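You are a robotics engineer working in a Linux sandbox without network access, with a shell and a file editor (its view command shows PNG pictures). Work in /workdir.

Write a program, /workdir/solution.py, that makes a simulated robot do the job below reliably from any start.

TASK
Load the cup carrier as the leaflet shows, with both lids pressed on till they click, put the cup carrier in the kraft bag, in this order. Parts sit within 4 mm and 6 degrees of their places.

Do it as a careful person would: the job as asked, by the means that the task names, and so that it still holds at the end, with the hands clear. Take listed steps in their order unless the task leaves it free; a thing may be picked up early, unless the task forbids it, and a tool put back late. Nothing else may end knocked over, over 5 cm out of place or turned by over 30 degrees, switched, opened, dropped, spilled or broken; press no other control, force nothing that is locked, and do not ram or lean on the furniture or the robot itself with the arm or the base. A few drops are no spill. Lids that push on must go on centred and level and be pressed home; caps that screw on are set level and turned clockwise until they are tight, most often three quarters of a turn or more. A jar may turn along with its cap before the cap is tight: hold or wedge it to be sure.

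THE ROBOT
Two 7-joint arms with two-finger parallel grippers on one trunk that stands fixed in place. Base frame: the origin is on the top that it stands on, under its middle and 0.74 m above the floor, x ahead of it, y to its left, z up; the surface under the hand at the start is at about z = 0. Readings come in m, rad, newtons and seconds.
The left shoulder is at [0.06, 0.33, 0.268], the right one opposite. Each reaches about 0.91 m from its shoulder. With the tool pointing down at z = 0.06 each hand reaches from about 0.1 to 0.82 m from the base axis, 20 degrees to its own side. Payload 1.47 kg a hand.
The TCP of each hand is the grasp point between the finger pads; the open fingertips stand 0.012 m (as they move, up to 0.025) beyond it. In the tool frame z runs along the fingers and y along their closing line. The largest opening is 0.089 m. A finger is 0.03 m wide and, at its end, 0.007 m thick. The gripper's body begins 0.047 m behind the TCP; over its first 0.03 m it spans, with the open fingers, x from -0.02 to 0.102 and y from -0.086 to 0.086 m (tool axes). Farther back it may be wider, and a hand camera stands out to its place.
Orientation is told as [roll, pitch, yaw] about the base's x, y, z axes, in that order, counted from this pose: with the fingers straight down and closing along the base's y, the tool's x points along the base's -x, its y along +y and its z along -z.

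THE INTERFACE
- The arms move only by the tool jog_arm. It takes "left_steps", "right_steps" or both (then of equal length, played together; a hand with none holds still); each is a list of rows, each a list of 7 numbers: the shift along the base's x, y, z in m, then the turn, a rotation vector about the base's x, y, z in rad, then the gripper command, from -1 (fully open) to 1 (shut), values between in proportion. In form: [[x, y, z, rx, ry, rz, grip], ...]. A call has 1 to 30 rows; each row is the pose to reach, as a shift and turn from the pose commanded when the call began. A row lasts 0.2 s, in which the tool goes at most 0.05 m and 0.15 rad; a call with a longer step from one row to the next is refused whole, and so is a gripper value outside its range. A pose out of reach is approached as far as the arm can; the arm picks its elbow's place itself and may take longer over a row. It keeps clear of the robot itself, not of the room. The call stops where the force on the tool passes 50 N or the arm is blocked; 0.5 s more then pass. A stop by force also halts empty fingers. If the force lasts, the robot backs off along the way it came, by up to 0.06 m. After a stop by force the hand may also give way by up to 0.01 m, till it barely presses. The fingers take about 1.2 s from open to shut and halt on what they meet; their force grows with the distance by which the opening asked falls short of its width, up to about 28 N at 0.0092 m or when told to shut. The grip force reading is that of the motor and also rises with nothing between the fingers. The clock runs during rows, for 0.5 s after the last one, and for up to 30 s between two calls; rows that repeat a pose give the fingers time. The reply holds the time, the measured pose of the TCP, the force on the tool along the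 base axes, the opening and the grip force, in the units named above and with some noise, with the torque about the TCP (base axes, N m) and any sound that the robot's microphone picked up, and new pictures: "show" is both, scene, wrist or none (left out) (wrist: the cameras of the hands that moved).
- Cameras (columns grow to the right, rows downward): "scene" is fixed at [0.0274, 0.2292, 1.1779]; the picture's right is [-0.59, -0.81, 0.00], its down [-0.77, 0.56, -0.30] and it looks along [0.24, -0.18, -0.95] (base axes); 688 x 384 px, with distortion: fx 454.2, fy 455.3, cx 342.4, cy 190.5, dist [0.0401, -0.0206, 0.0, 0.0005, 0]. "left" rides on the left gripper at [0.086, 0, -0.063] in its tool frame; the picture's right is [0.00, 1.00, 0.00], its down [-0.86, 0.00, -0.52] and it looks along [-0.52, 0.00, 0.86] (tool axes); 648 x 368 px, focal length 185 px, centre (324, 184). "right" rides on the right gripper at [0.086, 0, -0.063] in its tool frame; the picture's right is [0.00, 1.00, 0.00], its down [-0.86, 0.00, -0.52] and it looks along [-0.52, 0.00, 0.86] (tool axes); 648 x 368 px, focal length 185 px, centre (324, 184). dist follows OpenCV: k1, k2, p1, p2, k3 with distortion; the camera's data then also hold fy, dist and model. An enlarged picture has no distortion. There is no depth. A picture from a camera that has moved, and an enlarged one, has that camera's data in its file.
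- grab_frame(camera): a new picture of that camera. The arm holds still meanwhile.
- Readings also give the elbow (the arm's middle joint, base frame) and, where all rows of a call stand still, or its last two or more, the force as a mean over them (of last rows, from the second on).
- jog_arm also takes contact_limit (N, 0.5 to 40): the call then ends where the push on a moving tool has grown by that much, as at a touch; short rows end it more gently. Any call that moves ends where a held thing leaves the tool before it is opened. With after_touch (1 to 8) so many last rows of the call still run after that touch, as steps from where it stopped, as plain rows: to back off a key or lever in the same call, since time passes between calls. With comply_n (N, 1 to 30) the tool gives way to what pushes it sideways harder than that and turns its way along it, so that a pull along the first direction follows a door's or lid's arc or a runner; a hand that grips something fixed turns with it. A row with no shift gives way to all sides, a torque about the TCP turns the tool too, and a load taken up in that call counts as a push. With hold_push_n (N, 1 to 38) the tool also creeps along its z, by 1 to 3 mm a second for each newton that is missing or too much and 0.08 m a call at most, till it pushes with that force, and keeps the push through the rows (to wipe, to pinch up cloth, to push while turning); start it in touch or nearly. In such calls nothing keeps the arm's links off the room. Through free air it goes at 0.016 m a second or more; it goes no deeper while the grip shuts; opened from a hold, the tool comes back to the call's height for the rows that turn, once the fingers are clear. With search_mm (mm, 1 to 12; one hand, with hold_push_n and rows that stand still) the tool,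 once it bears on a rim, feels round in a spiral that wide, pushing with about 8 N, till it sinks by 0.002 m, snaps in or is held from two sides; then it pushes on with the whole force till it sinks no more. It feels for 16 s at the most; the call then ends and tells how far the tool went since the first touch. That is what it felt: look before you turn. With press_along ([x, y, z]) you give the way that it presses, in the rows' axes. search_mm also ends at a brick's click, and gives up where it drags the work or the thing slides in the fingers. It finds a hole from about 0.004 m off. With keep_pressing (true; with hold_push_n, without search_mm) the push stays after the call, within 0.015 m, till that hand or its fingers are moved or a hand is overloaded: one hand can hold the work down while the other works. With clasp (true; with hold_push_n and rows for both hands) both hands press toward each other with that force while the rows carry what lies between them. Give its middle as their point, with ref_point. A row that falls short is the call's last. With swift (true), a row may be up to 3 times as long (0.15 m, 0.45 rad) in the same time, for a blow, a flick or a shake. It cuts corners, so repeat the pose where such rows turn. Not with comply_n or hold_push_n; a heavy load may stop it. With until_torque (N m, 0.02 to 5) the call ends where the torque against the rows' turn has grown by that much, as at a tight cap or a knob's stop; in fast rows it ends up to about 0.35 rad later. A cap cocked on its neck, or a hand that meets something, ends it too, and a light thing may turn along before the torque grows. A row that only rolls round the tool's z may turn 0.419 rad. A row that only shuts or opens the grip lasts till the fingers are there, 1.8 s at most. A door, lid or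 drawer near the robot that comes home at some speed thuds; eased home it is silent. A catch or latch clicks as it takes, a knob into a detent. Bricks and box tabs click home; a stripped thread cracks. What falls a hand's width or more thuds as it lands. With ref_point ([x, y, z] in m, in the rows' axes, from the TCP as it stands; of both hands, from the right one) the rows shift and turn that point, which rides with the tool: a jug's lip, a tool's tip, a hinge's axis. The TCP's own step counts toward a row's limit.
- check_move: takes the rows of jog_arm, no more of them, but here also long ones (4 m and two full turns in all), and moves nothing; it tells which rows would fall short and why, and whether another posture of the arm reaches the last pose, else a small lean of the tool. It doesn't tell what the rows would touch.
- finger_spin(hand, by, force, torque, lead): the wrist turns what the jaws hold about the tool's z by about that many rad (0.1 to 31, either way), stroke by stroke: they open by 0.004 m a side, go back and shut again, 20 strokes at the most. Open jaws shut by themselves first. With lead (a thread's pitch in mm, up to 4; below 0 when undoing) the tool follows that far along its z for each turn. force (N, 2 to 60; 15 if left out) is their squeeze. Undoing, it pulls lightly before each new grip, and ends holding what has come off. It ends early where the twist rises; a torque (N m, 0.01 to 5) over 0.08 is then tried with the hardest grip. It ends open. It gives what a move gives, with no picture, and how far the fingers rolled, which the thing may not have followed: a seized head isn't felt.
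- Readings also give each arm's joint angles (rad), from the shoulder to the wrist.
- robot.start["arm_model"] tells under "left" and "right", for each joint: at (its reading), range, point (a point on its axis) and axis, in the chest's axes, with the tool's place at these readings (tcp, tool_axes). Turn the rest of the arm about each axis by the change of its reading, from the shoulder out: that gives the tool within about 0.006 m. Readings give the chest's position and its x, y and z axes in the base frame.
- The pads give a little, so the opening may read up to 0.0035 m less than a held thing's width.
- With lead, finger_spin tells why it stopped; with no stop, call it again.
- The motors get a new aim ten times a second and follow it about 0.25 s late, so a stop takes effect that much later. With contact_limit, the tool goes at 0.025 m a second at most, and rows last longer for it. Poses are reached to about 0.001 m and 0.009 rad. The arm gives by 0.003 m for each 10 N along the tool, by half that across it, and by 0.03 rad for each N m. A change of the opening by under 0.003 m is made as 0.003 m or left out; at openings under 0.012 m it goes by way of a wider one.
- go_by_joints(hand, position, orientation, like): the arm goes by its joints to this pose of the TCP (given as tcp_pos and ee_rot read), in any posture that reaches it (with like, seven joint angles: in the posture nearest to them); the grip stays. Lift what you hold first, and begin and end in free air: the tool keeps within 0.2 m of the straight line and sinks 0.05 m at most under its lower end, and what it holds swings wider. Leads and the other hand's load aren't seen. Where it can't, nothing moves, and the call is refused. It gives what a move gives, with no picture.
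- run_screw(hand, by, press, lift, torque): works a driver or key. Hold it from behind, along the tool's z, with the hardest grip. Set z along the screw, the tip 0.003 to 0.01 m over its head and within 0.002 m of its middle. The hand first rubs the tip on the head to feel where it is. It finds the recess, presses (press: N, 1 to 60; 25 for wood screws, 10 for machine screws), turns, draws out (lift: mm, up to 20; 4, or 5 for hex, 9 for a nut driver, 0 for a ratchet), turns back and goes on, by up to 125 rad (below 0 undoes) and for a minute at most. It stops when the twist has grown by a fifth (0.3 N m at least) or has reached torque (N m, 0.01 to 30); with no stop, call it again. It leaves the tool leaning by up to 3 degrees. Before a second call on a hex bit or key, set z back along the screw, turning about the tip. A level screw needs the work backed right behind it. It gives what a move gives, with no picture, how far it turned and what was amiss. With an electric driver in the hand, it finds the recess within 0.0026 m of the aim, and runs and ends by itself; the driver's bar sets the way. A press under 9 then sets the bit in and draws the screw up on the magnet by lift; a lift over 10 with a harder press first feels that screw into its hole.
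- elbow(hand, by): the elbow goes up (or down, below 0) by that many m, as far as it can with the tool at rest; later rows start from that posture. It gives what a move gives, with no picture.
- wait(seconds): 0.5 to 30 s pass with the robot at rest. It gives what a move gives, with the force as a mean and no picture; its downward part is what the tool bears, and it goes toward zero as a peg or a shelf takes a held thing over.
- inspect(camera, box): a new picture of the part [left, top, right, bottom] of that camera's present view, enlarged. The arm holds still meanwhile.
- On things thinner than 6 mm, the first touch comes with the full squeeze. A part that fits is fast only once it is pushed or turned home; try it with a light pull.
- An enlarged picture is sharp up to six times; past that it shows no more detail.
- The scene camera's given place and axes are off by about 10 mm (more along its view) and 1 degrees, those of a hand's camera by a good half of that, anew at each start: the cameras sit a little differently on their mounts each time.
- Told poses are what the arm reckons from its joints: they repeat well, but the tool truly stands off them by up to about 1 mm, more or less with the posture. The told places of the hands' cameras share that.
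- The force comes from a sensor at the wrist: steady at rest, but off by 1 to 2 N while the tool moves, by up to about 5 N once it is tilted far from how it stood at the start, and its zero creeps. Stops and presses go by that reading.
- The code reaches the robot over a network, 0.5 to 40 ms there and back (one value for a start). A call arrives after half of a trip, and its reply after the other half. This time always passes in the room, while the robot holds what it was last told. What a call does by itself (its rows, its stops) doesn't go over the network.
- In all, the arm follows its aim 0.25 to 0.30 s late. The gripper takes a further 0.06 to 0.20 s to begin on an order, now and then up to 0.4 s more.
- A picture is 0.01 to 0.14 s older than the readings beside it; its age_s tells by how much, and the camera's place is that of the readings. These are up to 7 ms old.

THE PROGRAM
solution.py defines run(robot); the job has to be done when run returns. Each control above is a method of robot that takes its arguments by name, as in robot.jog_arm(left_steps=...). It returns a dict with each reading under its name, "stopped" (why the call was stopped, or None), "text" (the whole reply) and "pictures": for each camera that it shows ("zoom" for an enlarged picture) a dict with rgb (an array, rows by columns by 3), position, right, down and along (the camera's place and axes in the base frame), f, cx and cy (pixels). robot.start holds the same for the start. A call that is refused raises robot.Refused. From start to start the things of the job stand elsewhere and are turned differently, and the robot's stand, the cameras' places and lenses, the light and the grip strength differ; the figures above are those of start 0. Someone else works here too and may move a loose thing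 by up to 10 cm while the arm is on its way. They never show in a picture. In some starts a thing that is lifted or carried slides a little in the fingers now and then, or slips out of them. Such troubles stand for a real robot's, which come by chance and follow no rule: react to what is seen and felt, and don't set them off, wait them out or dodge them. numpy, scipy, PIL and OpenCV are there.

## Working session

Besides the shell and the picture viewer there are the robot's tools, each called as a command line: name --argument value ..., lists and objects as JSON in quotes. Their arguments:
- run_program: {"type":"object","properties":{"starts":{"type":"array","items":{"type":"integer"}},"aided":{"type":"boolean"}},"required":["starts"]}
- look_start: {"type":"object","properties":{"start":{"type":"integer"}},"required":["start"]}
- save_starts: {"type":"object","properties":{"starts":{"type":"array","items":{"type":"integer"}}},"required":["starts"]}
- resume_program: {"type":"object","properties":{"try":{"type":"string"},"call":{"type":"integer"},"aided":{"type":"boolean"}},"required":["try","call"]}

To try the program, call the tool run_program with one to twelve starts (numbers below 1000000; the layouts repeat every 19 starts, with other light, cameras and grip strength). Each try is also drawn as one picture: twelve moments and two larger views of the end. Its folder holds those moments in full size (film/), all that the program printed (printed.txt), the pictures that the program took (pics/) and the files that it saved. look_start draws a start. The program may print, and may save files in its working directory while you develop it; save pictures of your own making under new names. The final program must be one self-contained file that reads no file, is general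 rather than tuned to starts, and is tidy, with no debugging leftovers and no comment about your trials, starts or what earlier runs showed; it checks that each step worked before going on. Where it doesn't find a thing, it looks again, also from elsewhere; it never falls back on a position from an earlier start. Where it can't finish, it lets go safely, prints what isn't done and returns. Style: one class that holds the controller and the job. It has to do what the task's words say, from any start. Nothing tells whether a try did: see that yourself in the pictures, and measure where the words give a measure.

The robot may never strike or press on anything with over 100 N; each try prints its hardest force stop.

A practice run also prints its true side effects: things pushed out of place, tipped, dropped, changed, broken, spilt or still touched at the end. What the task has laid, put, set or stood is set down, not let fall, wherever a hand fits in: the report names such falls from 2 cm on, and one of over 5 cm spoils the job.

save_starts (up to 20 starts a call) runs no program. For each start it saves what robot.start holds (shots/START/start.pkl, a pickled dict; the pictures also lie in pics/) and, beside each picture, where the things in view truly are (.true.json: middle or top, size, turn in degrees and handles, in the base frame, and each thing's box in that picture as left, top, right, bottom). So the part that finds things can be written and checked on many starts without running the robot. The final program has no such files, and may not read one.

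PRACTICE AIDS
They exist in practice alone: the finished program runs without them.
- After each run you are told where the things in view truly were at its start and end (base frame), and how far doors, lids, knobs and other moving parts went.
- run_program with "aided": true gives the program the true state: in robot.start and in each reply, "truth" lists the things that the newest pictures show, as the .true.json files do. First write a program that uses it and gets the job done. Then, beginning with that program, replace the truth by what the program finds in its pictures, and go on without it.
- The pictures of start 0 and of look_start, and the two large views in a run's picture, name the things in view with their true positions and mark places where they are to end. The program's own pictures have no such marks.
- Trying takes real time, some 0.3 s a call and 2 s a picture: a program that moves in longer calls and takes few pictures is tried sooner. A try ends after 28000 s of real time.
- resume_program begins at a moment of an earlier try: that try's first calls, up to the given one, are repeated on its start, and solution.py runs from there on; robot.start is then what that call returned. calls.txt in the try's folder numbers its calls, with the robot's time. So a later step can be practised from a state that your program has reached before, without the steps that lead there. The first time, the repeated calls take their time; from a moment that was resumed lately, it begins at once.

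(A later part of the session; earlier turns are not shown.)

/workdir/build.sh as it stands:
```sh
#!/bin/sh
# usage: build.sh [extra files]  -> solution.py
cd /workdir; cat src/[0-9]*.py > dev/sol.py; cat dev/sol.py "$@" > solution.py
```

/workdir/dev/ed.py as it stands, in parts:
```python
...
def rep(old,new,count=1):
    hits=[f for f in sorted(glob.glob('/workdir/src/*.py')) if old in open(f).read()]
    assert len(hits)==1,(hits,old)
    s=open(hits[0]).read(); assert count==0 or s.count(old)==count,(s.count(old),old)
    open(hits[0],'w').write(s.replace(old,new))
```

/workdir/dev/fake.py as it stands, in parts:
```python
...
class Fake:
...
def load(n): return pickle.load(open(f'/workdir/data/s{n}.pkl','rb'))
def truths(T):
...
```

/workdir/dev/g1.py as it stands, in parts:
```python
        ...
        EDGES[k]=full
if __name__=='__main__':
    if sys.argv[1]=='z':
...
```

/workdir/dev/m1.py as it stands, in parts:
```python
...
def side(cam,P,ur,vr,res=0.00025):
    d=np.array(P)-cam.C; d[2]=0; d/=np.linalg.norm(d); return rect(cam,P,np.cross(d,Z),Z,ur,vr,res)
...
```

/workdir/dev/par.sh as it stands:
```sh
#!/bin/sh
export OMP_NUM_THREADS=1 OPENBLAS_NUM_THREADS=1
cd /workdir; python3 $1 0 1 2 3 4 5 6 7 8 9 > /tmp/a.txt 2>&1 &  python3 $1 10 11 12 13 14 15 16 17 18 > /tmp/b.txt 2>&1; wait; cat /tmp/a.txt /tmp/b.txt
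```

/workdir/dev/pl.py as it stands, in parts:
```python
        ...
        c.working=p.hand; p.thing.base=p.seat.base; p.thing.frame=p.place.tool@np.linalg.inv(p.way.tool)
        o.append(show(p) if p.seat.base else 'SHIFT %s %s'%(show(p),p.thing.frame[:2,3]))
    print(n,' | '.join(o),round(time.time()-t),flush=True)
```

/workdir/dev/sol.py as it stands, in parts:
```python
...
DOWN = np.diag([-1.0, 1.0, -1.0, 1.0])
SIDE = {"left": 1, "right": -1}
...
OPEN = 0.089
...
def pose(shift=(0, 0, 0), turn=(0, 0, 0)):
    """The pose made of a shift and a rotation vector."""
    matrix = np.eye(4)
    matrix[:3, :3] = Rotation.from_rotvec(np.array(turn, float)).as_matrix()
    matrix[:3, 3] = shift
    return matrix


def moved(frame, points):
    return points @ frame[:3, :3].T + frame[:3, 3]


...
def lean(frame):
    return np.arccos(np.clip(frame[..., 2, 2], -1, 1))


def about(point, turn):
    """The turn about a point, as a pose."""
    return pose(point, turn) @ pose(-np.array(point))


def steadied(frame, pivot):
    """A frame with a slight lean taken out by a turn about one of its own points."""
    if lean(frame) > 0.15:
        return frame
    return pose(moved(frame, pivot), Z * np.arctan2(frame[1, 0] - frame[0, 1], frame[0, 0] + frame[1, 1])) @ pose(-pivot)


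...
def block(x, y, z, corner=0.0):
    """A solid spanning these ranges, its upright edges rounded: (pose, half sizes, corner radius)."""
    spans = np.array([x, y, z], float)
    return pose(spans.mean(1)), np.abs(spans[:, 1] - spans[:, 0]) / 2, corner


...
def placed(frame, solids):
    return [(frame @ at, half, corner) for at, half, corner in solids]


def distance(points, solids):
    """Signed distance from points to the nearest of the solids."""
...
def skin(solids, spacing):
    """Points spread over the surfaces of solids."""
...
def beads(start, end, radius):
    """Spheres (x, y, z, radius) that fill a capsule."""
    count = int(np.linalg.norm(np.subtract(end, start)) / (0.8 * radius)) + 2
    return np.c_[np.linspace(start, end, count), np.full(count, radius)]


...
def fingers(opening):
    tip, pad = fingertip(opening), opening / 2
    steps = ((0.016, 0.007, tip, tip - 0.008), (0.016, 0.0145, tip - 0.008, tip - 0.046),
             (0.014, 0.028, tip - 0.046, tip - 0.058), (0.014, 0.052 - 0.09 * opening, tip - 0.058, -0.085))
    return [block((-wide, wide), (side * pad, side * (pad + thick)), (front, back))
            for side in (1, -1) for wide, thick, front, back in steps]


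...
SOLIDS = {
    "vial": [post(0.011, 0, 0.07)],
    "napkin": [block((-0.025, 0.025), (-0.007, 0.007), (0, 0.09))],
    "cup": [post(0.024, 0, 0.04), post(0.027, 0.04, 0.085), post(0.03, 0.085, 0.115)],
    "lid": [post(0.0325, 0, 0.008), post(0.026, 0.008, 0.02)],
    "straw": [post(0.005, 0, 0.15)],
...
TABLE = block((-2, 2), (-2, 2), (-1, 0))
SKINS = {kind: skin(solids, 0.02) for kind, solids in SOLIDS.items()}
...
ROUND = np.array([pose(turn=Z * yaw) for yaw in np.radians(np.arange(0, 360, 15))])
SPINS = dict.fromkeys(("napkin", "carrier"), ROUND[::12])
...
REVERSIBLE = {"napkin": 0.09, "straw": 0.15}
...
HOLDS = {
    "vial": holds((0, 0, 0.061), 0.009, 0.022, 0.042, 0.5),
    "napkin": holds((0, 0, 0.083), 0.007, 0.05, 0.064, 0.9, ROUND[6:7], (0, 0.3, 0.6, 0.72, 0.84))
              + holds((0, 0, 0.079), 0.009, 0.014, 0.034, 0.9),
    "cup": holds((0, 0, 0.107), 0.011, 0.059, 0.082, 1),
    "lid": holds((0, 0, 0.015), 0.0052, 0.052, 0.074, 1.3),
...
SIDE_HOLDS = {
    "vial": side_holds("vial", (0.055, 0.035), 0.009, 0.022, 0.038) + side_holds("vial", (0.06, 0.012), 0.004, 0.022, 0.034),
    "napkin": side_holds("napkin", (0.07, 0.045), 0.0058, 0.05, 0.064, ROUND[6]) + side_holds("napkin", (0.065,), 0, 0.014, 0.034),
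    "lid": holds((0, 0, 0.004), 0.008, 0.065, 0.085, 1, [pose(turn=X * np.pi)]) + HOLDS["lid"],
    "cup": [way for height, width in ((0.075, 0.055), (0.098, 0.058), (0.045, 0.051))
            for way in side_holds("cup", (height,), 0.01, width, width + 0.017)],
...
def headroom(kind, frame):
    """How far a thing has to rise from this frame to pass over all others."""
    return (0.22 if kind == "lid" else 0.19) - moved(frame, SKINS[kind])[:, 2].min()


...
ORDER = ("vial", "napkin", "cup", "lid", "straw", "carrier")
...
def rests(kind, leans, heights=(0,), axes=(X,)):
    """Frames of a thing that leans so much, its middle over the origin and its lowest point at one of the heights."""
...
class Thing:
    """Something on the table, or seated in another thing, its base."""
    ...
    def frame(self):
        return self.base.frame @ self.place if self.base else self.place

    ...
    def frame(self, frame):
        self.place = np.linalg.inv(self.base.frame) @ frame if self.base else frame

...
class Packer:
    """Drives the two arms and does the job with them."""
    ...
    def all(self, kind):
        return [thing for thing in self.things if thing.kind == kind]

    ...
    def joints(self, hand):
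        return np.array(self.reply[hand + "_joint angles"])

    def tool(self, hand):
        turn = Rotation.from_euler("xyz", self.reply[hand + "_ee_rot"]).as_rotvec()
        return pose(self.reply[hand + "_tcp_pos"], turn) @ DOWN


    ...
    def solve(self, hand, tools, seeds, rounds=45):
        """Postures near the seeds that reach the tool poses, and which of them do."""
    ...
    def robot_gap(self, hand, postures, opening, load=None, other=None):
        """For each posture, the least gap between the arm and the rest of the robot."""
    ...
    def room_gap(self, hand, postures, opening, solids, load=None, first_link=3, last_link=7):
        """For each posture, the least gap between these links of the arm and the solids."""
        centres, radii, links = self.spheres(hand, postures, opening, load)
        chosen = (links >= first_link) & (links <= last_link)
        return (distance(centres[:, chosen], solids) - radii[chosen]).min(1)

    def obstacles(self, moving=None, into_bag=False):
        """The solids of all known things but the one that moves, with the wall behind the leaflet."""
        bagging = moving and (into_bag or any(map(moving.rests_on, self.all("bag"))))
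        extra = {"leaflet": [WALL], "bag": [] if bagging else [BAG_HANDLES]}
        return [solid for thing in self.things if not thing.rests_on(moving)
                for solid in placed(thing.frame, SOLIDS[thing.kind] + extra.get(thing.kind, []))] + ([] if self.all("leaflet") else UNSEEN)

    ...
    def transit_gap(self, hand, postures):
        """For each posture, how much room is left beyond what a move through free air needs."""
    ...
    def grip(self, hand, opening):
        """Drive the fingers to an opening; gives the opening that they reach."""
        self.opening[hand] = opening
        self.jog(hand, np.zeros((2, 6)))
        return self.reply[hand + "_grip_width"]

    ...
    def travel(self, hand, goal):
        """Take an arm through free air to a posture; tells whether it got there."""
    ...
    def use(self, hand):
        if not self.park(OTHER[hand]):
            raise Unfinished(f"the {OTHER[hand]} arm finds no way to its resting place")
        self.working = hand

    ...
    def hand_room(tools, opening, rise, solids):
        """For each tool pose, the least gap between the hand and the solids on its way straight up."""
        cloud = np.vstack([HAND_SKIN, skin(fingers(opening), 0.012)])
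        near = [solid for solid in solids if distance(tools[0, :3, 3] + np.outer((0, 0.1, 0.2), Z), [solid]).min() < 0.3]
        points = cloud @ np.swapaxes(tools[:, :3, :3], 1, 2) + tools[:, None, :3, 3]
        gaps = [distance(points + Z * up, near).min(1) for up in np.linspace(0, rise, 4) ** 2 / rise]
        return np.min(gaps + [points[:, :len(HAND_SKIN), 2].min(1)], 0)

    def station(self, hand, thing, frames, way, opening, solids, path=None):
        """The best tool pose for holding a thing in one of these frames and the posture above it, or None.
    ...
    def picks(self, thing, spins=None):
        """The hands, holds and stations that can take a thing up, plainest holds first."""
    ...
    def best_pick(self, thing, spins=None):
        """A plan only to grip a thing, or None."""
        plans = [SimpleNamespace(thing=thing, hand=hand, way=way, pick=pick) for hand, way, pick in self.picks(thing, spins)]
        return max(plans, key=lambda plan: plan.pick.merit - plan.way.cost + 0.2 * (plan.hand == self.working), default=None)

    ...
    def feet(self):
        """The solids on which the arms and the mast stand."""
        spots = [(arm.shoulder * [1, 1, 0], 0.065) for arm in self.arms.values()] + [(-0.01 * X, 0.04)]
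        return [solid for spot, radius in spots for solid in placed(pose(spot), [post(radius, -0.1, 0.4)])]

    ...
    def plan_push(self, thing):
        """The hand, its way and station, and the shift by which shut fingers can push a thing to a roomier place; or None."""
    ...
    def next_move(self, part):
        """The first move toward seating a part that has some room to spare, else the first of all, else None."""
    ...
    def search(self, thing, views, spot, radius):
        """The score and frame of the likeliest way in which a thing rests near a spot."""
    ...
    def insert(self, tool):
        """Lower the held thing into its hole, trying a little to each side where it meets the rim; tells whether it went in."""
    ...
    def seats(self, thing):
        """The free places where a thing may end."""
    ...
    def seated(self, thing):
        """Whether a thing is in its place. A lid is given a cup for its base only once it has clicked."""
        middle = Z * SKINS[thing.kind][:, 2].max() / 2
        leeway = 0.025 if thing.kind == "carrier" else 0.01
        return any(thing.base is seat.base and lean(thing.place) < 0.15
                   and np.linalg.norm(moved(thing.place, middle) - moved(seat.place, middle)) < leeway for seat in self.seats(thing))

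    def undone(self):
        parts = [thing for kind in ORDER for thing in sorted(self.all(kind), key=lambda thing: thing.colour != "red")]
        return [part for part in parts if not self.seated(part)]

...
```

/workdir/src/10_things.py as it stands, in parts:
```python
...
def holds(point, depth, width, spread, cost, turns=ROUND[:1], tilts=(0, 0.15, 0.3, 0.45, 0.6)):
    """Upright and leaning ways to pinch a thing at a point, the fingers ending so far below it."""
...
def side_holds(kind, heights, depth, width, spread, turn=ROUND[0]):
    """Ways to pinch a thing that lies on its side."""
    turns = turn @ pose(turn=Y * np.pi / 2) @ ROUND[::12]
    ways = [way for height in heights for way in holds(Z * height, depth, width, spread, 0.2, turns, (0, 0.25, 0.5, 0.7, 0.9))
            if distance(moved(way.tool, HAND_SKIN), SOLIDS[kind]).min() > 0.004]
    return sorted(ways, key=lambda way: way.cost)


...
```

```bash
cd /workdir && cat > dev/mc.py <<'EOF'
import sys,time,os; sys.path.insert(0,'dev')
from fake import *; from sol import *
KINDS=os.environ.get('KINDS','vial,napkin,cup,lid,straw').split(','); N=int(os.environ.get('N',2)); FULL=os.environ.get('FULL')
RESTS={'vial':rests('vial',[np.pi/2]),'cup':rests('cup',[1.503]),'straw':rests('straw',[np.pi/2]),'lid':[np.eye(4)]+rests('lid',[np.pi]),
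       'napkin':rests('napkin',[np.pi/2])*3+rests('napkin',[np.pi/2],axes=(Y,))*2+[np.eye(4)]}
def show(p):
    q=getattr(p,'place',p.pick)
    return p.thing.kind[:3]+' %s%.0f/%.0f %.1f/%.1f'%(p.hand[0],np.degrees(lean(p.pick.tool@DOWN)),np.degrees(lean(q.tool@DOWN)),p.pick.margin,q.margin)
def scene(n,kind,j):
    rng=np.random.default_rng([n,ORDER.index(kind),j]); k=0 if kind=='napkin' else j%2
    c=Packer(Fake(n)); c.things=truths(load(n)['truth'])
    c.ground = Delaunay(np.vstack([moved(thing.frame, SKINS[thing.kind])[:, :2] for thing in c.things if thing.kind != "leaflet"]))
    m=0
    while True:
        x=c.undone()[0]
        if x.kind==kind:
            if m==k: break
            m+=1
        s=c.seats(x)[0]; x.base,x.place=s.base,s.place
    o=x.frame[:3,3]*[1,1,0]; x.base=None
    sol=[s for t in c.things if t is not x for s in placed(t.frame,SOLIDS[t.kind])]+c.feet()+placed(c.all('bag')[0].frame,[block((-0.09,0.09),(-0.13,0.13),(0,0.15))])
    pts=skin(SOLIDS[kind],0.006); free=lambda f: distance(moved(f,pts),sol).min()>0
    while True:
        a,b,d=rng.uniform(0,2*np.pi,3); r=abs(rng.normal(0,0.07))+0.01
        f=pose(o+r*np.array([np.cos(b),np.sin(b),0]),Z*a)@RESTS[kind][rng.integers(len(RESTS[kind]))]
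        if free(f): break
    for _ in range(15):
        g=pose(0.002*np.array([np.cos(d),np.sin(d),0]))@f
        if not free(g): break
        f=g
    x.place=f; return c,x
def play(c,x):
    o=[]
    for _ in range(7):
        if c.seated(x): break
        if x.kind=='lid' and x.frame[2,2]<0 and c.best_pick(x): o.append('FLIP'); break
        p=c.next_move(x)
        if not p:
            p=c.plan_push(x)
            if not p: o.append('NONE'); break
            o.append('PUSH %s%.0f %.1f %s'%(p.hand[0],np.degrees(lean(p.station.tool@DOWN)),p.station.margin,p.shift[:2])); x.place=pose(p.shift)@x.place; continue
        c.working=p.hand; p.thing.base=p.seat.base; p.thing.frame=p.place.tool@np.linalg.inv(p.way.tool)
        o.append(show(p) if p.seat.base else 'SHIFT %s'%show(p))
    else: o.append('LOOP')
    return o
def near(c,x):
    P=moved(x.frame,SKINS[x.kind]); d=[(distance(P,placed(t.frame,SOLIDS[t.kind])).min(),t.kind) for t in c.things if t is not x]+[(distance(P,[s]).min(),k) for s,k in zip(c.feet(),('LEFT','RIGHT','MAST'))]
    return ' '.join('%s:%.0f'%(k,1e3*v) for v,k in sorted(d)[:3] if v<0.09)
if __name__=='__main__':
  for a in sys.argv[1:]:
    n=int(a.split(':')[0])
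    for kind,j in [(a.split(':')[1],int(a.split(':')[2]))] if ':' in a else product(KINDS,range(N)):
        t=time.time(); c,x=scene(n,kind,j); tag='%d:%s:%d'%(n,kind,j); info='(%.2f %.2f up%d) %s'%(*x.frame[:2,3],np.argmax(abs(x.frame[2,:3])),near(c,x))
        if FULL: o=play(c,x)
        else:
            p=next(c.picks(x),None); o=['pick %.2f'%p[2].margin if p else 'NOPICK']
        print(tag,' | '.join(o),info,'%.0fs'%(time.time()-t),flush=True)
EOF
./build.sh dev/trace.py; time N=6 dev/par.sh dev/mc.py > /tmp/mc0.txt; for k in vial napkin cup lid straw; do echo $k $(grep -c ":$k:.*NOPICK" /tmp/mc0.txt) / $(grep -c ":$k:" /tmp/mc0.txt); done
```

```text
vial 9 / 114
napkin 20 / 114
cup 4 / 114
lid 5 / 114
straw 8 / 114
real	7m1.399s
user	12m51.983s
sys	0m8.092s
```

```bash
cd /workdir && grep NOPICK /tmp/mc0.txt | sed 's/NOPICK//' | sort -t: -k2,2 -s; cat > dev/par2.sh <<'EOF'
#!/bin/sh
# par2.sh SCRIPT args...  (spread over two cores)
export OMP_NUM_THREADS=1 OPENBLAS_NUM_THREADS=1
cd /workdir; s=$1; shift; printf '%s\n' "$@" | xargs -P2 -n1 python3 $s 2>&1
EOF
chmod +x dev/par2.sh; grep NOPICK /tmp/mc0.txt | cut -d' ' -f1 > /tmp/hard.txt; (FULL=1 dev/par2.sh dev/mc.py $(cat /tmp/hard.txt) > /tmp/full0.txt &)
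```

```text
4:cup:2  (0.18 -0.08 up1) cup:13 MAST:45 lid:85 4s
4:cup:4  (0.04 -0.09 up1) MAST:30 cup:89 5s
5:cup:3  (0.17 0.32 up1) LEFT:1 stand:80 3s
15:cup:2  (0.12 0.22 up1) LEFT:1 lid:60 stand:73 4s
0:lid:5  (0.01 0.07 up2) MAST:0 3s
3:lid:2  (0.16 0.28 up2) carrier:1 vial:13 LEFT:13 3s
6:lid:2  (0.07 0.04 up2) MAST:16 4s
12:lid:3  (0.06 -0.01 up2) MAST:0 3s
17:lid:2  (0.07 -0.06 up2) MAST:30 carrier:54 napkin:68 4s
1:napkin:0  (0.30 0.18 up1) stand:9 cup:71 straw:76 2s
2:napkin:0  (0.17 0.41 up2) stand:1 straw:27 straw:33 2s
2:napkin:1  (0.07 0.59 up1) stand:8 straw:45 straw:86 1s
2:napkin:3  (0.14 0.39 up1) LEFT:1 stand:19 straw:42 2s
3:napkin:2  (0.18 0.30 up1) lid:2 carrier:7 vial:17 2s
4:napkin:2  (-0.09 0.05 up0) stand:12 MAST:48 2s
4:napkin:4  (-0.13 0.11 up0) stand:1 straw:55 1s
5:napkin:4  (0.33 0.27 up1) stand:1 straw:29 cup:32 2s
5:napkin:5  (0.22 0.29 up0) cup:3 LEFT:11 stand:48 2s
6:napkin:0  (0.18 0.30 up0) stand:2 LEFT:6 lid:67 2s
6:napkin:3  (0.25 0.27 up0) cup:20 stand:28 LEFT:47 2s
8:napkin:1  (0.11 0.23 up0) stand:1 LEFT:27 cup:88 2s
9:napkin:4  (0.14 0.27 up1) LEFT:1 stand:10 lid:70 2s
14:napkin:5  (0.20 0.21 up0) stand:2 lid:54 straw:59 1s
15:napkin:5  (0.33 0.45 up1) stand:12 straw:38 straw:45 2s
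16:napkin:1  (0.16 0.33 up0) lid:8 LEFT:27 stand:60 2s
16:napkin:2  (0.12 0.45 up1) LEFT:1 lid:12 stand:25 3s
18:napkin:1  (0.21 0.08 up0) stand:5 straw:27 lid:52 2s
18:napkin:3  (0.27 0.24 up0) stand:1 straw:29 cup:31 2s
18:napkin:5  (0.05 0.04 up1) MAST:22 stand:51 lid:56 4s
2:straw:0  (0.18 0.30 up1) LEFT:14 stand:32 straw:57 3s
3:straw:3  (0.38 0.50 up1) stand:6 2s
4:straw:1  (-0.02 0.07 up1) stand:20 MAST:26 2s
4:straw:2  (-0.04 0.33 up1) LEFT:33 stand:38 straw:70 3s
9:straw:5  (0.22 0.18 up1) stand:21 leaflet:85 2s
12:straw:5  (0.27 0.15 up1) stand:9 2s
13:straw:1  (0.13 0.34 up1) LEFT:1 stand:11 1s
15:straw:5  (0.37 0.43 up1) stand:2 1s
0:vial:1  (0.11 0.24 up1) LEFT:1 4s
1:vial:3  (0.36 0.15 up1) stand:0 napkin:24 straw:24 3s
6:vial:2  (0.18 0.27 up1) stand:1 napkin:26 cup:39 3s
6:vial:4  (0.23 0.28 up1) stand:5 napkin:29 cup:42 3s
7:vial:0  (0.26 0.47 up1) stand:0 vial:20 napkin:21 2s
7:vial:3  (0.29 0.48 up1) stand:1 napkin:22 straw:47 2s
10:vial:4  (0.14 0.35 up1) LEFT:1 stand:83 3s
10:vial:5  (0.08 0.06 up1) MAST:48 carrier:67 5s
18:vial:5  (0.04 -0.03 up1) MAST:20 carrier:79 5s
```

```bash
sleep 420; sort -t: -k2,2 -s /tmp/full0.txt | cut -c1-210
```

```text
4:cup:2 NONE (0.18 -0.08 up1) cup:13 MAST:45 lid:85 79s
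4:cup:4 NONE (0.04 -0.09 up1) MAST:30 cup:89 86s
5:cup:3 NONE (0.17 0.32 up1) LEFT:1 stand:80 25s
0:lid:5 NONE (0.01 0.07 up2) MAST:0 34s
3:lid:2 SHIFT car l0/0 1.0/1.0 | lid l34/34 0.7/0.7 (0.16 0.28 up2) carrier:1 vial:13 LEFT:13 15s
1:napkin:0 PUSH l0 0.4 [0.087 0.05 ] | SHIFT nap l29/61 1.0/1.0 | nap r17/17 1.0/0.1 (0.30 0.18 up1) stand:9 cup:71 straw:76 29s
2:napkin:1 PUSH l0 0.3 [0.1 0. ] | SHIFT nap l52/38 0.9/1.0 | nap l17/17 1.0/0.1 (0.07 0.59 up1) stand:8 straw:45 straw:86 31s
2:napkin:3 NONE (0.14 0.39 up1) LEFT:1 stand:19 straw:42 27s
2:napkin:0 NONE (0.17 0.41 up2) stand:1 straw:27 straw:33 75s
3:napkin:2 PUSH l26 0.1 [-0.048 -0.013] | NONE (0.18 0.30 up1) lid:2 carrier:7 vial:17 41s
4:napkin:2 NONE (-0.09 0.05 up0) stand:12 MAST:48 20s
4:napkin:4 NONE (-0.13 0.11 up0) stand:1 straw:55 7s
5:napkin:4 NONE (0.33 0.27 up1) stand:1 straw:29 cup:32 69s
5:napkin:5 NONE (0.22 0.29 up0) cup:3 LEFT:11 stand:48 76s
2:straw:0 PUSH l46 0.1 [-0.035  0.035] | NONE (0.18 0.30 up1) LEFT:14 stand:32 straw:57 52s
3:straw:3 NONE (0.38 0.50 up1) stand:6 58s
4:straw:1 NONE (-0.02 0.07 up1) stand:20 MAST:26 11s
4:straw:2 NONE (-0.04 0.33 up1) LEFT:33 stand:38 straw:70 10s
0:vial:1 NONE (0.11 0.24 up1) LEFT:1 68s
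1:vial:3 NONE (0.36 0.15 up1) stand:0 napkin:24 straw:24 76s
```

```bash
cd /workdir && pkill -f mc.py; cat > dev/why.py <<'EOF'
import sys,time,os; sys.path.insert(0,'dev')
from mc import *
def why(c,thing):
    solids=c.obstacles(thing); spins=SPINS.get(thing.kind,ROUND)
    if thing.kind in REVERSIBLE and lean(thing.frame)>1.3: spins=np.concatenate([spins,spins@about(Z*REVERSIBLE[thing.kind]/2,X*np.pi)])
    frames=steadied(thing.frame,HOLDS[thing.kind][0].point)@spins; out=[]
    for way in HOLDS[thing.kind] if lean(thing.frame)<0.85 else SIDE_HOLDS[thing.kind]:
        tools=frames@way.tool; opening=way.spread; rise=max(headroom(thing.kind,frames[0]),0.05)
        tips=tools[:,2,3]+(tools[:,2,:3]@skin(fingers(opening),0.1).T).min(1)
        tools=tools[(np.abs(tools[:,2,1])<0.3)&(tools[:,2,2]<0.05)&(tips>-0.0005)]
        if not len(tools): continue
        room=c.hand_room(pose(Z*0.004*(lean(frames[0])>1))@tools,opening,rise,solids)
        for hand in SIDE:
            arm=c.arms[hand]; offset=frames[0,:3,3]-arm.shoulder
            if np.hypot(*offset[:2])>0.9: continue
            seeds=[[-SIDE[hand]*np.arctan2(offset[1],offset[0])-sw,-0.3,sw,1.9,0,1.5,roll] for sw,roll in ((0,-1.6),(0,1.6),(0.6,-1.5),(-0.6,-1.5),(0.6,1.5),(-0.6,1.5))]
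            keep=room>-0.012
            if not keep.any(): continue
            T,R=np.repeat(tools[keep],6,0),np.repeat(room[keep],6); q=np.resize(seeds,(len(T),7)); G=np.ones(len(T)); S=G.copy(); A=G.copy()
            for step,shift in enumerate(np.linspace(Z*rise,0,5)):
                q,good=c.solve(hand,pose(shift)@T,q,8 if step else 25)
                S=np.minimum(S,np.where(good,np.minimum(np.minimum(q-arm.low,arm.high-q).min(1),q[:,3]-0.5)-0.05,-1))
                G=np.minimum(G,c.robot_gap(hand,q,opening,None,arm.other)); A=np.minimum(A,c.room_gap(hand,q,opening,solids+[TABLE],last_link=6))
            m=np.min([R-0.003,G-0.017,A-0.017,np.where(S>0,1,-0.5)],0); b=m.argmax()
            out.append((m[b],'%s tilt %.0f room %.0f self %.0f arm %.0f slack %.2f'%(hand[0],np.degrees(lean(T[b]@DOWN)),R[b]*1e3,G[b]*1e3,A[b]*1e3,S[b])))
    return max(out,default=(0,'no room'))[1]
for a in sys.argv[1:]:
    n,k,j=a.split(':'); c,x=scene(int(n),k,int(j)); print(a,why(c,x),'|',near(c,x),flush=True)
EOF
dev/par2.sh dev/why.py $(cat /tmp/hard.txt) | sort -t: -k2,2 -s
```

```text
4:cup:2 r tilt 36 room 0 self 19 arm 32 slack 0.45 | cup:13 MAST:45 lid:85
4:cup:4 l tilt 57 room 38 self -11 arm 89 slack 0.31 | MAST:30 cup:89
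5:cup:3 l tilt 57 room -2 self -18 arm -18 slack 0.27 | LEFT:1 stand:80
15:cup:2 l tilt 57 room 38 self -12 arm 63 slack 0.29 | LEFT:1 lid:60 stand:73
0:lid:5 r tilt 34 room 23 self 9 arm 127 slack 0.87 | MAST:0
3:lid:2 r tilt 17 room -8 self 3 arm 3 slack 0.99 | carrier:1 vial:13 LEFT:13
6:lid:2 r tilt 34 room 23 self 11 arm 127 slack 1.00 | MAST:16
12:lid:3 r tilt 34 room 23 self 0 arm 84 slack 0.20 | MAST:0
17:lid:2 l tilt 34 room 1 self 15 arm 32 slack 0.16 | MAST:30 carrier:54 napkin:68
2:napkin:0 l tilt 34 room 3 self 35 arm 92 slack 0.08 | stand:1 straw:27 straw:33
1:napkin:0 l tilt 52 room -3 self 149 arm 67 slack 0.00 | stand:9 cup:71 straw:76
2:napkin:1 l tilt 52 room -6 self 135 arm 89 slack 0.12 | stand:8 straw:45 straw:86
2:napkin:3 l tilt 52 room -4 self -21 arm 60 slack 0.19 | LEFT:1 stand:19 straw:42
3:napkin:2 r tilt 14 room -9 self 39 arm 35 slack 0.38 | lid:2 carrier:7 vial:17
4:napkin:2 r tilt 52 room 61 self -23 arm 114 slack 0.38 | stand:12 MAST:48
4:napkin:4 r tilt 29 room -5 self 17 arm 30 slack 0.47 | stand:1 straw:55
5:napkin:4 r tilt 0 room -5 self 89 arm 34 slack 0.63 | stand:1 straw:29 cup:32
5:napkin:5 r tilt 14 room -11 self -29 arm 56 slack 0.60 | cup:3 LEFT:11 stand:48
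6:napkin:0 l tilt 29 room -4 self 9 arm 19 slack 0.00 | stand:2 LEFT:6 lid:67
6:napkin:3 r tilt 0 room 5 self 11 arm 58 slack 0.70 | cup:20 stand:28 LEFT:47
8:napkin:1 r tilt 40 room 1 self -0 arm 14 slack 0.88 | stand:1 LEFT:27 cup:88
9:napkin:4 l tilt 52 room 36 self -17 arm 89 slack 0.21 | LEFT:1 stand:10 lid:70
14:napkin:5 r tilt 29 room 1 self 116 arm 56 slack 0.77 | stand:2 lid:54 straw:59
15:napkin:5 l tilt 52 room -0 self 99 arm 55 slack 0.12 | stand:12 straw:38 straw:45
16:napkin:1 l tilt 29 room -1 self 34 arm 15 slack 0.08 | lid:8 LEFT:27 stand:60
16:napkin:2 l tilt 40 room 4 self 16 arm 73 slack 0.07 | LEFT:1 lid:12 stand:25
18:napkin:1 r tilt 0 room -3 self 118 arm 56 slack 0.77 | stand:5 straw:27 lid:52
18:napkin:3 r tilt 0 room -3 self 136 arm 35 slack 0.89 | stand:1 straw:29 cup:31
18:napkin:5 r tilt 29 room 21 self 31 arm 74 slack 0.76 | MAST:22 stand:51 lid:56
2:straw:0 l tilt 52 room 29 self 14 arm 14 slack 0.31 | LEFT:14 stand:32 straw:57
3:straw:3 l tilt 14 room -9 self 86 arm 107 slack 0.02 | stand:6
4:straw:1 r tilt 52 room -5 self -17 arm 51 slack 0.38 | stand:20 MAST:26
4:straw:2 r tilt 0 room 36 self 42 arm 66 slack 0.43 | LEFT:33 stand:38 straw:70
9:straw:5 r tilt 0 room 3 self 178 arm 111 slack 1.00 | stand:21 leaflet:85
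12:straw:5 l tilt 40 room -8 self 148 arm -6 slack 0.18 | stand:9
13:straw:1 l tilt 40 room -9 self 108 arm 80 slack 0.52 | LEFT:1 stand:11
15:straw:5 l tilt 14 room -9 self 91 arm 106 slack 0.14 | stand:2
1:vial:3 no room | stand:0 napkin:24 straw:24
0:vial:1 r tilt 53 room -9 self 6 arm 9 slack 0.59 | LEFT:1
6:vial:2 r tilt 32 room 2 self 20 arm 99 slack 0.83 | stand:1 napkin:26 cup:39
6:vial:4 r tilt 32 room -11 self 6 arm 20 slack 0.62 | stand:5 napkin:29 cup:42
7:vial:3 l tilt 21 room -11 self 36 arm 88 slack 0.01 | stand:1 napkin:22 straw:47
7:vial:0 l tilt 53 room 3 self 140 arm 92 slack 0.30 | stand:0 vial:20 napkin:21
10:vial:4 l tilt 53 room 36 self -1 arm 92 slack 0.35 | LEFT:1 stand:83
10:vial:5 r tilt 42 room 10 self 5 arm 55 slack 1.00 | MAST:48 carrier:67
18:vial:5 r tilt 53 room 25 self 27 arm 65 slack 0.37 | MAST:20 carrier:79
```

```bash
cd /workdir && cat > /tmp/x4.py <<'EOF'


def run(robot):
    c = Packer(robot); out = open('self.txt', 'w')
    for hand, centre, bearings in (('left', (0.06, 0.33), (-0.6, 0.3, -1.3)), ('left', (-0.01, 0), (0.0, 0.8)), ('right', (-0.01, 0), (0.0, -0.8)), ('right', (0.06, 0.33), (-0.9, -0.3))):
        c.use(hand)
        for b in bearings:
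            u = np.array([np.cos(b), np.sin(b), 0])
            for tilt, opening in ((0.0, 0), (0.5, 0), (0.9, 0), (0.9, 0.06)):
                c.grip(hand, opening)
                tool = lambda r, z=0.025: pose(np.r_[centre, z] + r * u, Z * (b + np.pi)) @ pose(turn=-Y * tilt) @ DOWN
                q, good = c.solve(hand, tool(0.26, 0.36), [[x, -0.3, 0, 1.9, 0, 1.5, r] for x in (-1, 0, 1) for r in (-2, 0, 2)])
                if not good.any(): continue
                q = min(q[good], key=lambda q: abs(q[2]) + abs(q[4]) + 0.1 * abs(q[6]))
                if c.transit_gap(hand, q[None])[0] < -0.5: continue
                c.things = [Thing('leaflet', pose((2, 0, 0), -Z * np.pi / 2))]
                if not c.travel(hand, q): continue
                start = c.tool(hand); rs = np.r_[0.26, np.linspace(0.2, 0.06, 29)]
                rows = [[*map(float, tool(r)[:3, 3] - start[:3, 3]), 0, 0, 0, 1 - 2 * opening / OPEN] for r in rs]
                r = robot.check_move(**{hand + '_steps': rows})
                qs = c.joints(hand)[None]; gaps = []
                for z in np.linspace(0.36, 0.025, 6): qs, g = c.solve(hand, tool(0.26, z), qs)
                for rr in rs:
                    qs, g = c.solve(hand, tool(rr), qs); gaps.append(int(1e3 * c.robot_gap(hand, qs, opening)[0]) if g[0] else None)
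                print(hand, centre, b, tilt, opening, gaps, '\n   ', r['text'][:900].replace('\n', ' | '), file=out, flush=True)
EOF
./build.sh /tmp/x4.py
```

```text
(no output)
```

run_program --starts '[0]' --aided true

```text
start 0: the program ran to its end; ended at 132 s after 106 calls; force stops 0; side effects: none; picture: runs/042_start0/film.png
truly, at the start (base frame, m): cup carrier middle [0.266, -0.155, 0.089], turned -19.0 degrees; black tea cup middle [0.265, 0.016, 0.058], turned -67.0 degrees; syrup vial middle [0.437, 0.349, 0.035], turned 159.0 degrees; green tea cup middle [0.176, 0.116, 0.058], turned 2.0 degrees; syrup vial middle [0.171, 0.26, 0.035], turned -115.0 degrees; paper-wrapped straw middle [0.409, 0.272, 0.08], turned -74.0 degrees; paper-wrapped straw middle [0.361, 0.258, 0.08], turned -74.0 degrees; napkin bundle middle [0.289, 0.238, 0.05], turned -164.0 degrees; sip lid middle [0.406, 0.027, 0.01], turned -129.0 degrees; sip lid middle [0.007, 0.131, 0.01], turned -161.0 degrees; kraft bag middle [0.259, -0.41, 0.075]
truly, at the end (base frame, m): cup carrier middle [0.266, -0.155, 0.089], turned -19.0 degrees; black tea cup middle [0.265, 0.016, 0.058], turned -67.0 degrees; syrup vial middle [0.437, 0.349, 0.035], turned 159.0 degrees; green tea cup middle [0.176, 0.116, 0.058], turned 2.0 degrees; syrup vial middle [0.171, 0.26, 0.035], turned -115.0 degrees; paper-wrapped straw middle [0.409, 0.272, 0.08], turned -74.0 degrees; paper-wrapped straw middle [0.361, 0.258, 0.08], turned -74.0 degrees; napkin bundle middle [0.289, 0.238, 0.05], turned -164.0 degrees; sip lid middle [0.406, 0.027, 0.01], turned -129.0 degrees; sip lid middle [0.007, 0.131, 0.01], turned -161.0 degrees; kraft bag middle [0.259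, -0.41, 0.075]; straw stand middle [0.337, 0.251, 0.02], turned -164.0 degrees
```

```bash
cd /workdir && head -2 runs/042_start0/self.txt | cut -c1-1000; python3 - <<'EOF'
import re
L=open('/workdir/runs/042_start0/self.txt').read().strip().split('\n')
for a,b in zip(L[::2],L[1::2]):
    g=eval(a[a.index('['):]); m=re.search(r'[Rr]ows? (\d+)',b)
    k=int(m[1]) if m else None
    print(a[:a.index('[')],'row',k, 'r %.3f'%(0.2-0.005*(k-2)) if k else '', g[max(k-2,0):k] if k else g[-1], b.strip()[:110])
EOF
```

```text
left (0.06, 0.33) -0.6 0.0 0 [91, None, None, None, None, None, None, None, None, None, None, None, None, None, None, None, None, None, None, None, None, None, None, None, None, None, None, None, None, None] 
    left hand would fall short: row 7, 8, 9, 10, 11, 12, 13, 14, 15, 16, 17, 18, 19, 20, 21, 22, 23, 24, 25, 26, 27, 28, 29, 30 (row 7: the arm would meet the robot's body; short by 0.004 m and 0.0 rad; no clear posture reaches the last pose from here)
left (0.06, 0.33) -0.6 0.0 0  row 7 r 0.175 [None, None] left hand would fall short: row 7, 8, 9, 10, 11, 12, 13, 14, 15, 16, 17, 18, 19, 20, 21, 22, 23, 24, 25, 26, 2
left (0.06, 0.33) -0.6 0.5 0  row 24 r 0.090 [None, None] left hand would fall short: row 24, 25, 26, 27, 28, 29, 30 (row 24: the arm would meet the robot's body; short
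left (0.06, 0.33) -0.6 0.9 0  row 24 r 0.090 [10, 6] left hand would fall short: row 24, 25, 26, 27, 28, 29, 30 (row 24: the arm would meet the robot's body; short
left (0.06, 0.33) -0.6 0.9 0.06  row 24 r 0.090 [17, 13] left hand would fall short: row 24, 25, 26, 27, 28, 29, 30 (row 24: the arm would meet the robot's body; short
left (0.06, 0.33) 0.3 0.0 0  row 7 r 0.175 [None, None] left hand would fall short: row 7, 8, 9, 10, 11, 12, 13, 14, 15, 16, 17, 18, 19, 20, 21, 22, 23, 24, 25, 26, 2
left (0.06, 0.33) 0.3 0.5 0  row 24 r 0.090 [None, None] left hand would fall short: row 24, 25, 26, 27, 28, 29, 30 (row 24: the arm would meet the robot's body; short
left (0.06, 0.33) 0.3 0.9 0  row 23 r 0.095 [15, 10] left hand would fall short: row 23, 24, 25, 26, 27, 28, 29, 30 (row 23: the arm would meet the robot's body; s
left (0.06, 0.33) 0.3 0.9 0.06  row 24 r 0.090 [17, 13] left hand would fall short: row 24, 25, 26, 27, 28, 29, 30 (row 24: the arm would meet the robot's body; short
left (0.06, 0.33) -1.3 0.0 0  row 7 r 0.175 [None, None] left hand would fall short: row 7, 8, 9, 10, 11, 12, 13, 14, 15, 16, 17, 18, 19, 20, 21, 22, 23, 24, 25, 26, 2
left (0.06, 0.33) -1.3 0.5 0  row 26 r 0.080 [None, None] left hand would fall short: row 26, 27, 28, 29, 30 (row 26: the arm would meet the robot's body; short by 0.00
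left (0.06, 0.33) -1.3 0.9 0  row 26 r 0.080 [1, -2] left hand would fall short: row 26, 27, 28, 29, 30 (row 26: the arm would meet the robot's body; short by 0.00
left (0.06, 0.33) -1.3 0.9 0.06  row 26 r 0.080 [9, 5] left hand would fall short: row 26, 27, 28, 29, 30 (row 26: the arm would meet the robot's body; short by 0.00
left (-0.01, 0) 0.0 0.0 0  row 26 r 0.080 [-29, -33] left hand would fall short: row 26, 27, 28, 29, 30 (row 26: the arm would meet the robot's body; short by 0.00
left (-0.01, 0) 0.0 0.5 0  row 27 r 0.075 [-1, -6] left hand would fall short: row 27, 28, 29, 30 (row 27: the arm would meet the robot's body; short by 0.004 m 
left (-0.01, 0) 0.0 0.9 0  row 26 r 0.080 [5, 0] left hand would fall short: row 26, 27, 28, 29, 30 (row 26: the arm would meet the robot's body; short by 0.00
left (-0.01, 0) 0.0 0.9 0.06  row 28 r 0.070 [5, 1] left hand would fall short: row 28, 29, 30 (row 28: the arm would meet the robot's body; short by 0.006 m and 
left (-0.01, 0) 0.8 0.0 0  row 27 r 0.075 [-21, -26] left hand would fall short: row 27, 28, 29, 30 (row 27: the arm would meet the robot's body; short by 0.006 m 
left (-0.01, 0) 0.8 0.5 0  row 28 r 0.070 [-1, -6] left hand would fall short: row 28, 29, 30 (row 28: the arm would meet the robot's body; short by 0.006 m and 
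left (-0.01, 0) 0.8 0.9 0  row 27 r 0.075 [0, -4] left hand would fall short: row 27, 28, 29, 30 (row 27: the arm would meet the robot's body; short by 0.006 m 
left (-0.01, 0) 0.8 0.9 0.06  row 28 r 0.070 [5, 1] left hand would fall short: row 28, 29, 30 (row 28: the arm would meet the robot's body; short by 0.007 m and 
right (-0.01, 0) 0.0 0.0 0  row 26 r 0.080 [-29, -33] right hand would fall short: row 26, 27, 28, 29, 30 (row 26: the arm would meet the robot's body; short by 0.0
right (-0.01, 0) 0.0 0.5 0  row 27 r 0.075 [-1, -6] right hand would fall short: row 27, 28, 29, 30 (row 27: the arm would meet the robot's body; short by 0.004 m
right (-0.01, 0) 0.0 0.9 0  row 26 r 0.080 [5, 0] right hand would fall short: row 26, 27, 28, 29, 30 (row 26: the arm would meet the robot's body; short by 0.0
right (-0.01, 0) 0.0 0.9 0.06  row 28 r 0.070 [5, 1] right hand would fall short: row 28, 29, 30 (row 28: the arm would meet the robot's body; short by 0.006 m and
right (-0.01, 0) -0.8 0.0 0  row 27 r 0.075 [-21, -26] right hand would fall short: row 27, 28, 29, 30 (row 27: the arm would meet the robot's body; short by 0.005 m
right (-0.01, 0) -0.8 0.5 0  row 28 r 0.070 [-1, -6] right hand would fall short: row 28, 29, 30 (row 28: the arm would meet the robot's body; short by 0.005 m and
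right (-0.01, 0) -0.8 0.9 0  row 27 r 0.075 [0, -4] right hand would fall short: row 27, 28, 29, 30 (row 27: the arm would meet the robot's body; short by 0.007 m
right (-0.01, 0) -0.8 0.9 0.06  row 28 r 0.070 [5, 1] right hand would fall short: row 28, 29, 30 (row 28: the arm would meet the robot's body; short by 0.007 m and
right (0.06, 0.33) -0.9 0.0 0  row 19 r 0.115 [4, 0] right hand would fall short: row 19, 20, 21, 22, 23, 24, 25, 26, 27, 28, 29, 30 (row 19: the arm would meet th
right (0.06, 0.33) -0.9 0.5 0  row 25 r 0.085 [10, 5] right hand would fall short: row 25, 26, 27, 28, 29, 30 (row 25: the arm would meet the robot's body; short by
right (0.06, 0.33) -0.9 0.9 0  row 25 r 0.085 [6, 1] right hand would fall short: row 25, 26, 27, 28, 29, 30 (row 25: the arm would meet the robot's body; short by
right (0.06, 0.33) -0.9 0.9 0.06  row 25 r 0.085 [13, 9] right hand would fall short: row 25, 26, 27, 28, 29, 30 (row 25: the arm would meet the robot's body; short by
```

```bash
cd /workdir && cat dev/ed.py && python3 - <<'EOF'
import sys; sys.path.insert(0,'dev')
from ed import rep
rep("beads((-0.13, 0, 0.09), (0.04, 0, 0.09), 0.037),\n                  beads((-0.01, 0, 0.02), (-0.01, 0, 0.04), 0.056)",
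    "beads((-0.13, 0, 0.09), (0.005, 0, 0.09), 0.037),\n                  beads((-0.01, 0, 0.02), (-0.01, 0, 0.04), 0.047)")
rep('''    "vial": side_holds("vial", (0.055, 0.035), 0.009, 0.022, 0.038) + side_holds("vial", (0.06, 0.012), 0.004, 0.022, 0.034),
    "napkin": side_holds("napkin", (0.07, 0.045), 0.0058, 0.05, 0.064, ROUND[6]) + side_holds("napkin", (0.065,), 0, 0.014, 0.034),
''','''    "vial": side_holds("vial", (0.055, 0.035), 0.009, 0.022, 0.038) + side_holds("vial", (0.062, 0.01), 0.004, 0.022, 0.029),
    "napkin": side_holds("napkin", (0.07, 0.045), 0.0058, 0.05, 0.06, ROUND[6]) + side_holds("napkin", (0.08,), 0.001, 0.05, 0.057, ROUND[6])
              + side_holds("napkin", (0.075, 0.05), 0.007, 0.014, 0.024, edge=0.019),
''')
rep('''def side_holds(kind, heights, depth, width, spread, turn=ROUND[0]):
    """Ways to pinch a thing that lies on its side."""
    turns = turn @ pose(turn=Y * np.pi / 2) @ ROUND[::12]
    ways = [way for height in heights for way in holds(Z * height, depth, width, spread, 0.2, turns, (0, 0.25, 0.5, 0.7, 0.9))
''','''def side_holds(kind, heights, depth, width, spread, turn=ROUND[0], edge=0.0):
    """Ways to pinch a thing that lies on its side, on its axis or so far above it."""
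    turns = turn @ pose(turn=Y * np.pi / 2) @ ROUND[::12]
    ways = [way for height in heights for way in holds((edge, 0, height), depth, width, spread, 0.2, turns, (0, 0.25, 0.5, 0.7, 0.9))
''')
rep('''for way in side_holds("cup", (height,), 0.01, width, width + 0.017)],
    "straw": side_holds("straw", (0.125, 0.1, 0.07), 0.004, 0.01, 0.024),''','''for way in side_holds("cup", (height,), 0.007, width, width + 0.013)],
    "straw": side_holds("straw", (0.125, 0.1, 0.07), 0.004, 0.01, 0.022) + side_holds("straw", (0.14,), 0.004, 0.01, 0.018),''')
EOF
grep -n "def holds" -A10 src/10_things.py | head -14
```

```text
import glob
def rep(old,new,count=1):
    hits=[f for f in sorted(glob.glob('/workdir/src/*.py')) if old in open(f).read()]
    assert len(hits)==1,(hits,old)
    s=open(hits[0]).read(); assert count==0 or s.count(old)==count,(s.count(old),old)
    open(hits[0],'w').write(s.replace(old,new))
33:def holds(point, depth, width, spread, cost, turns=ROUND[:1], tilts=(0, 0.15, 0.3, 0.45, 0.6)):
34-    """Upright and leaning ways to pinch a thing at a point, the fingers ending so far below it."""
35-    ways = []
36-    for turn, tilt in product(turns, np.union1d(tilts, np.negative(tilts))):
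37-        aside = np.clip(0.02 * tilt, -0.008, 0.008)
38-        bite = (depth - (0.016 - abs(aside)) * np.sin(abs(tilt))) / np.cos(tilt)
39-        tool = pose(point) @ turn @ pose(turn=Y * tilt) @ DOWN @ pose((aside, 0, bite - fingertip(width)))
40-        ways.append(SimpleNamespace(tool=tool, point=np.array(point), width=width, spread=spread, cost=cost * abs(tilt)))
41-    return sorted(ways, key=lambda way: way.cost)
42-
43-
```

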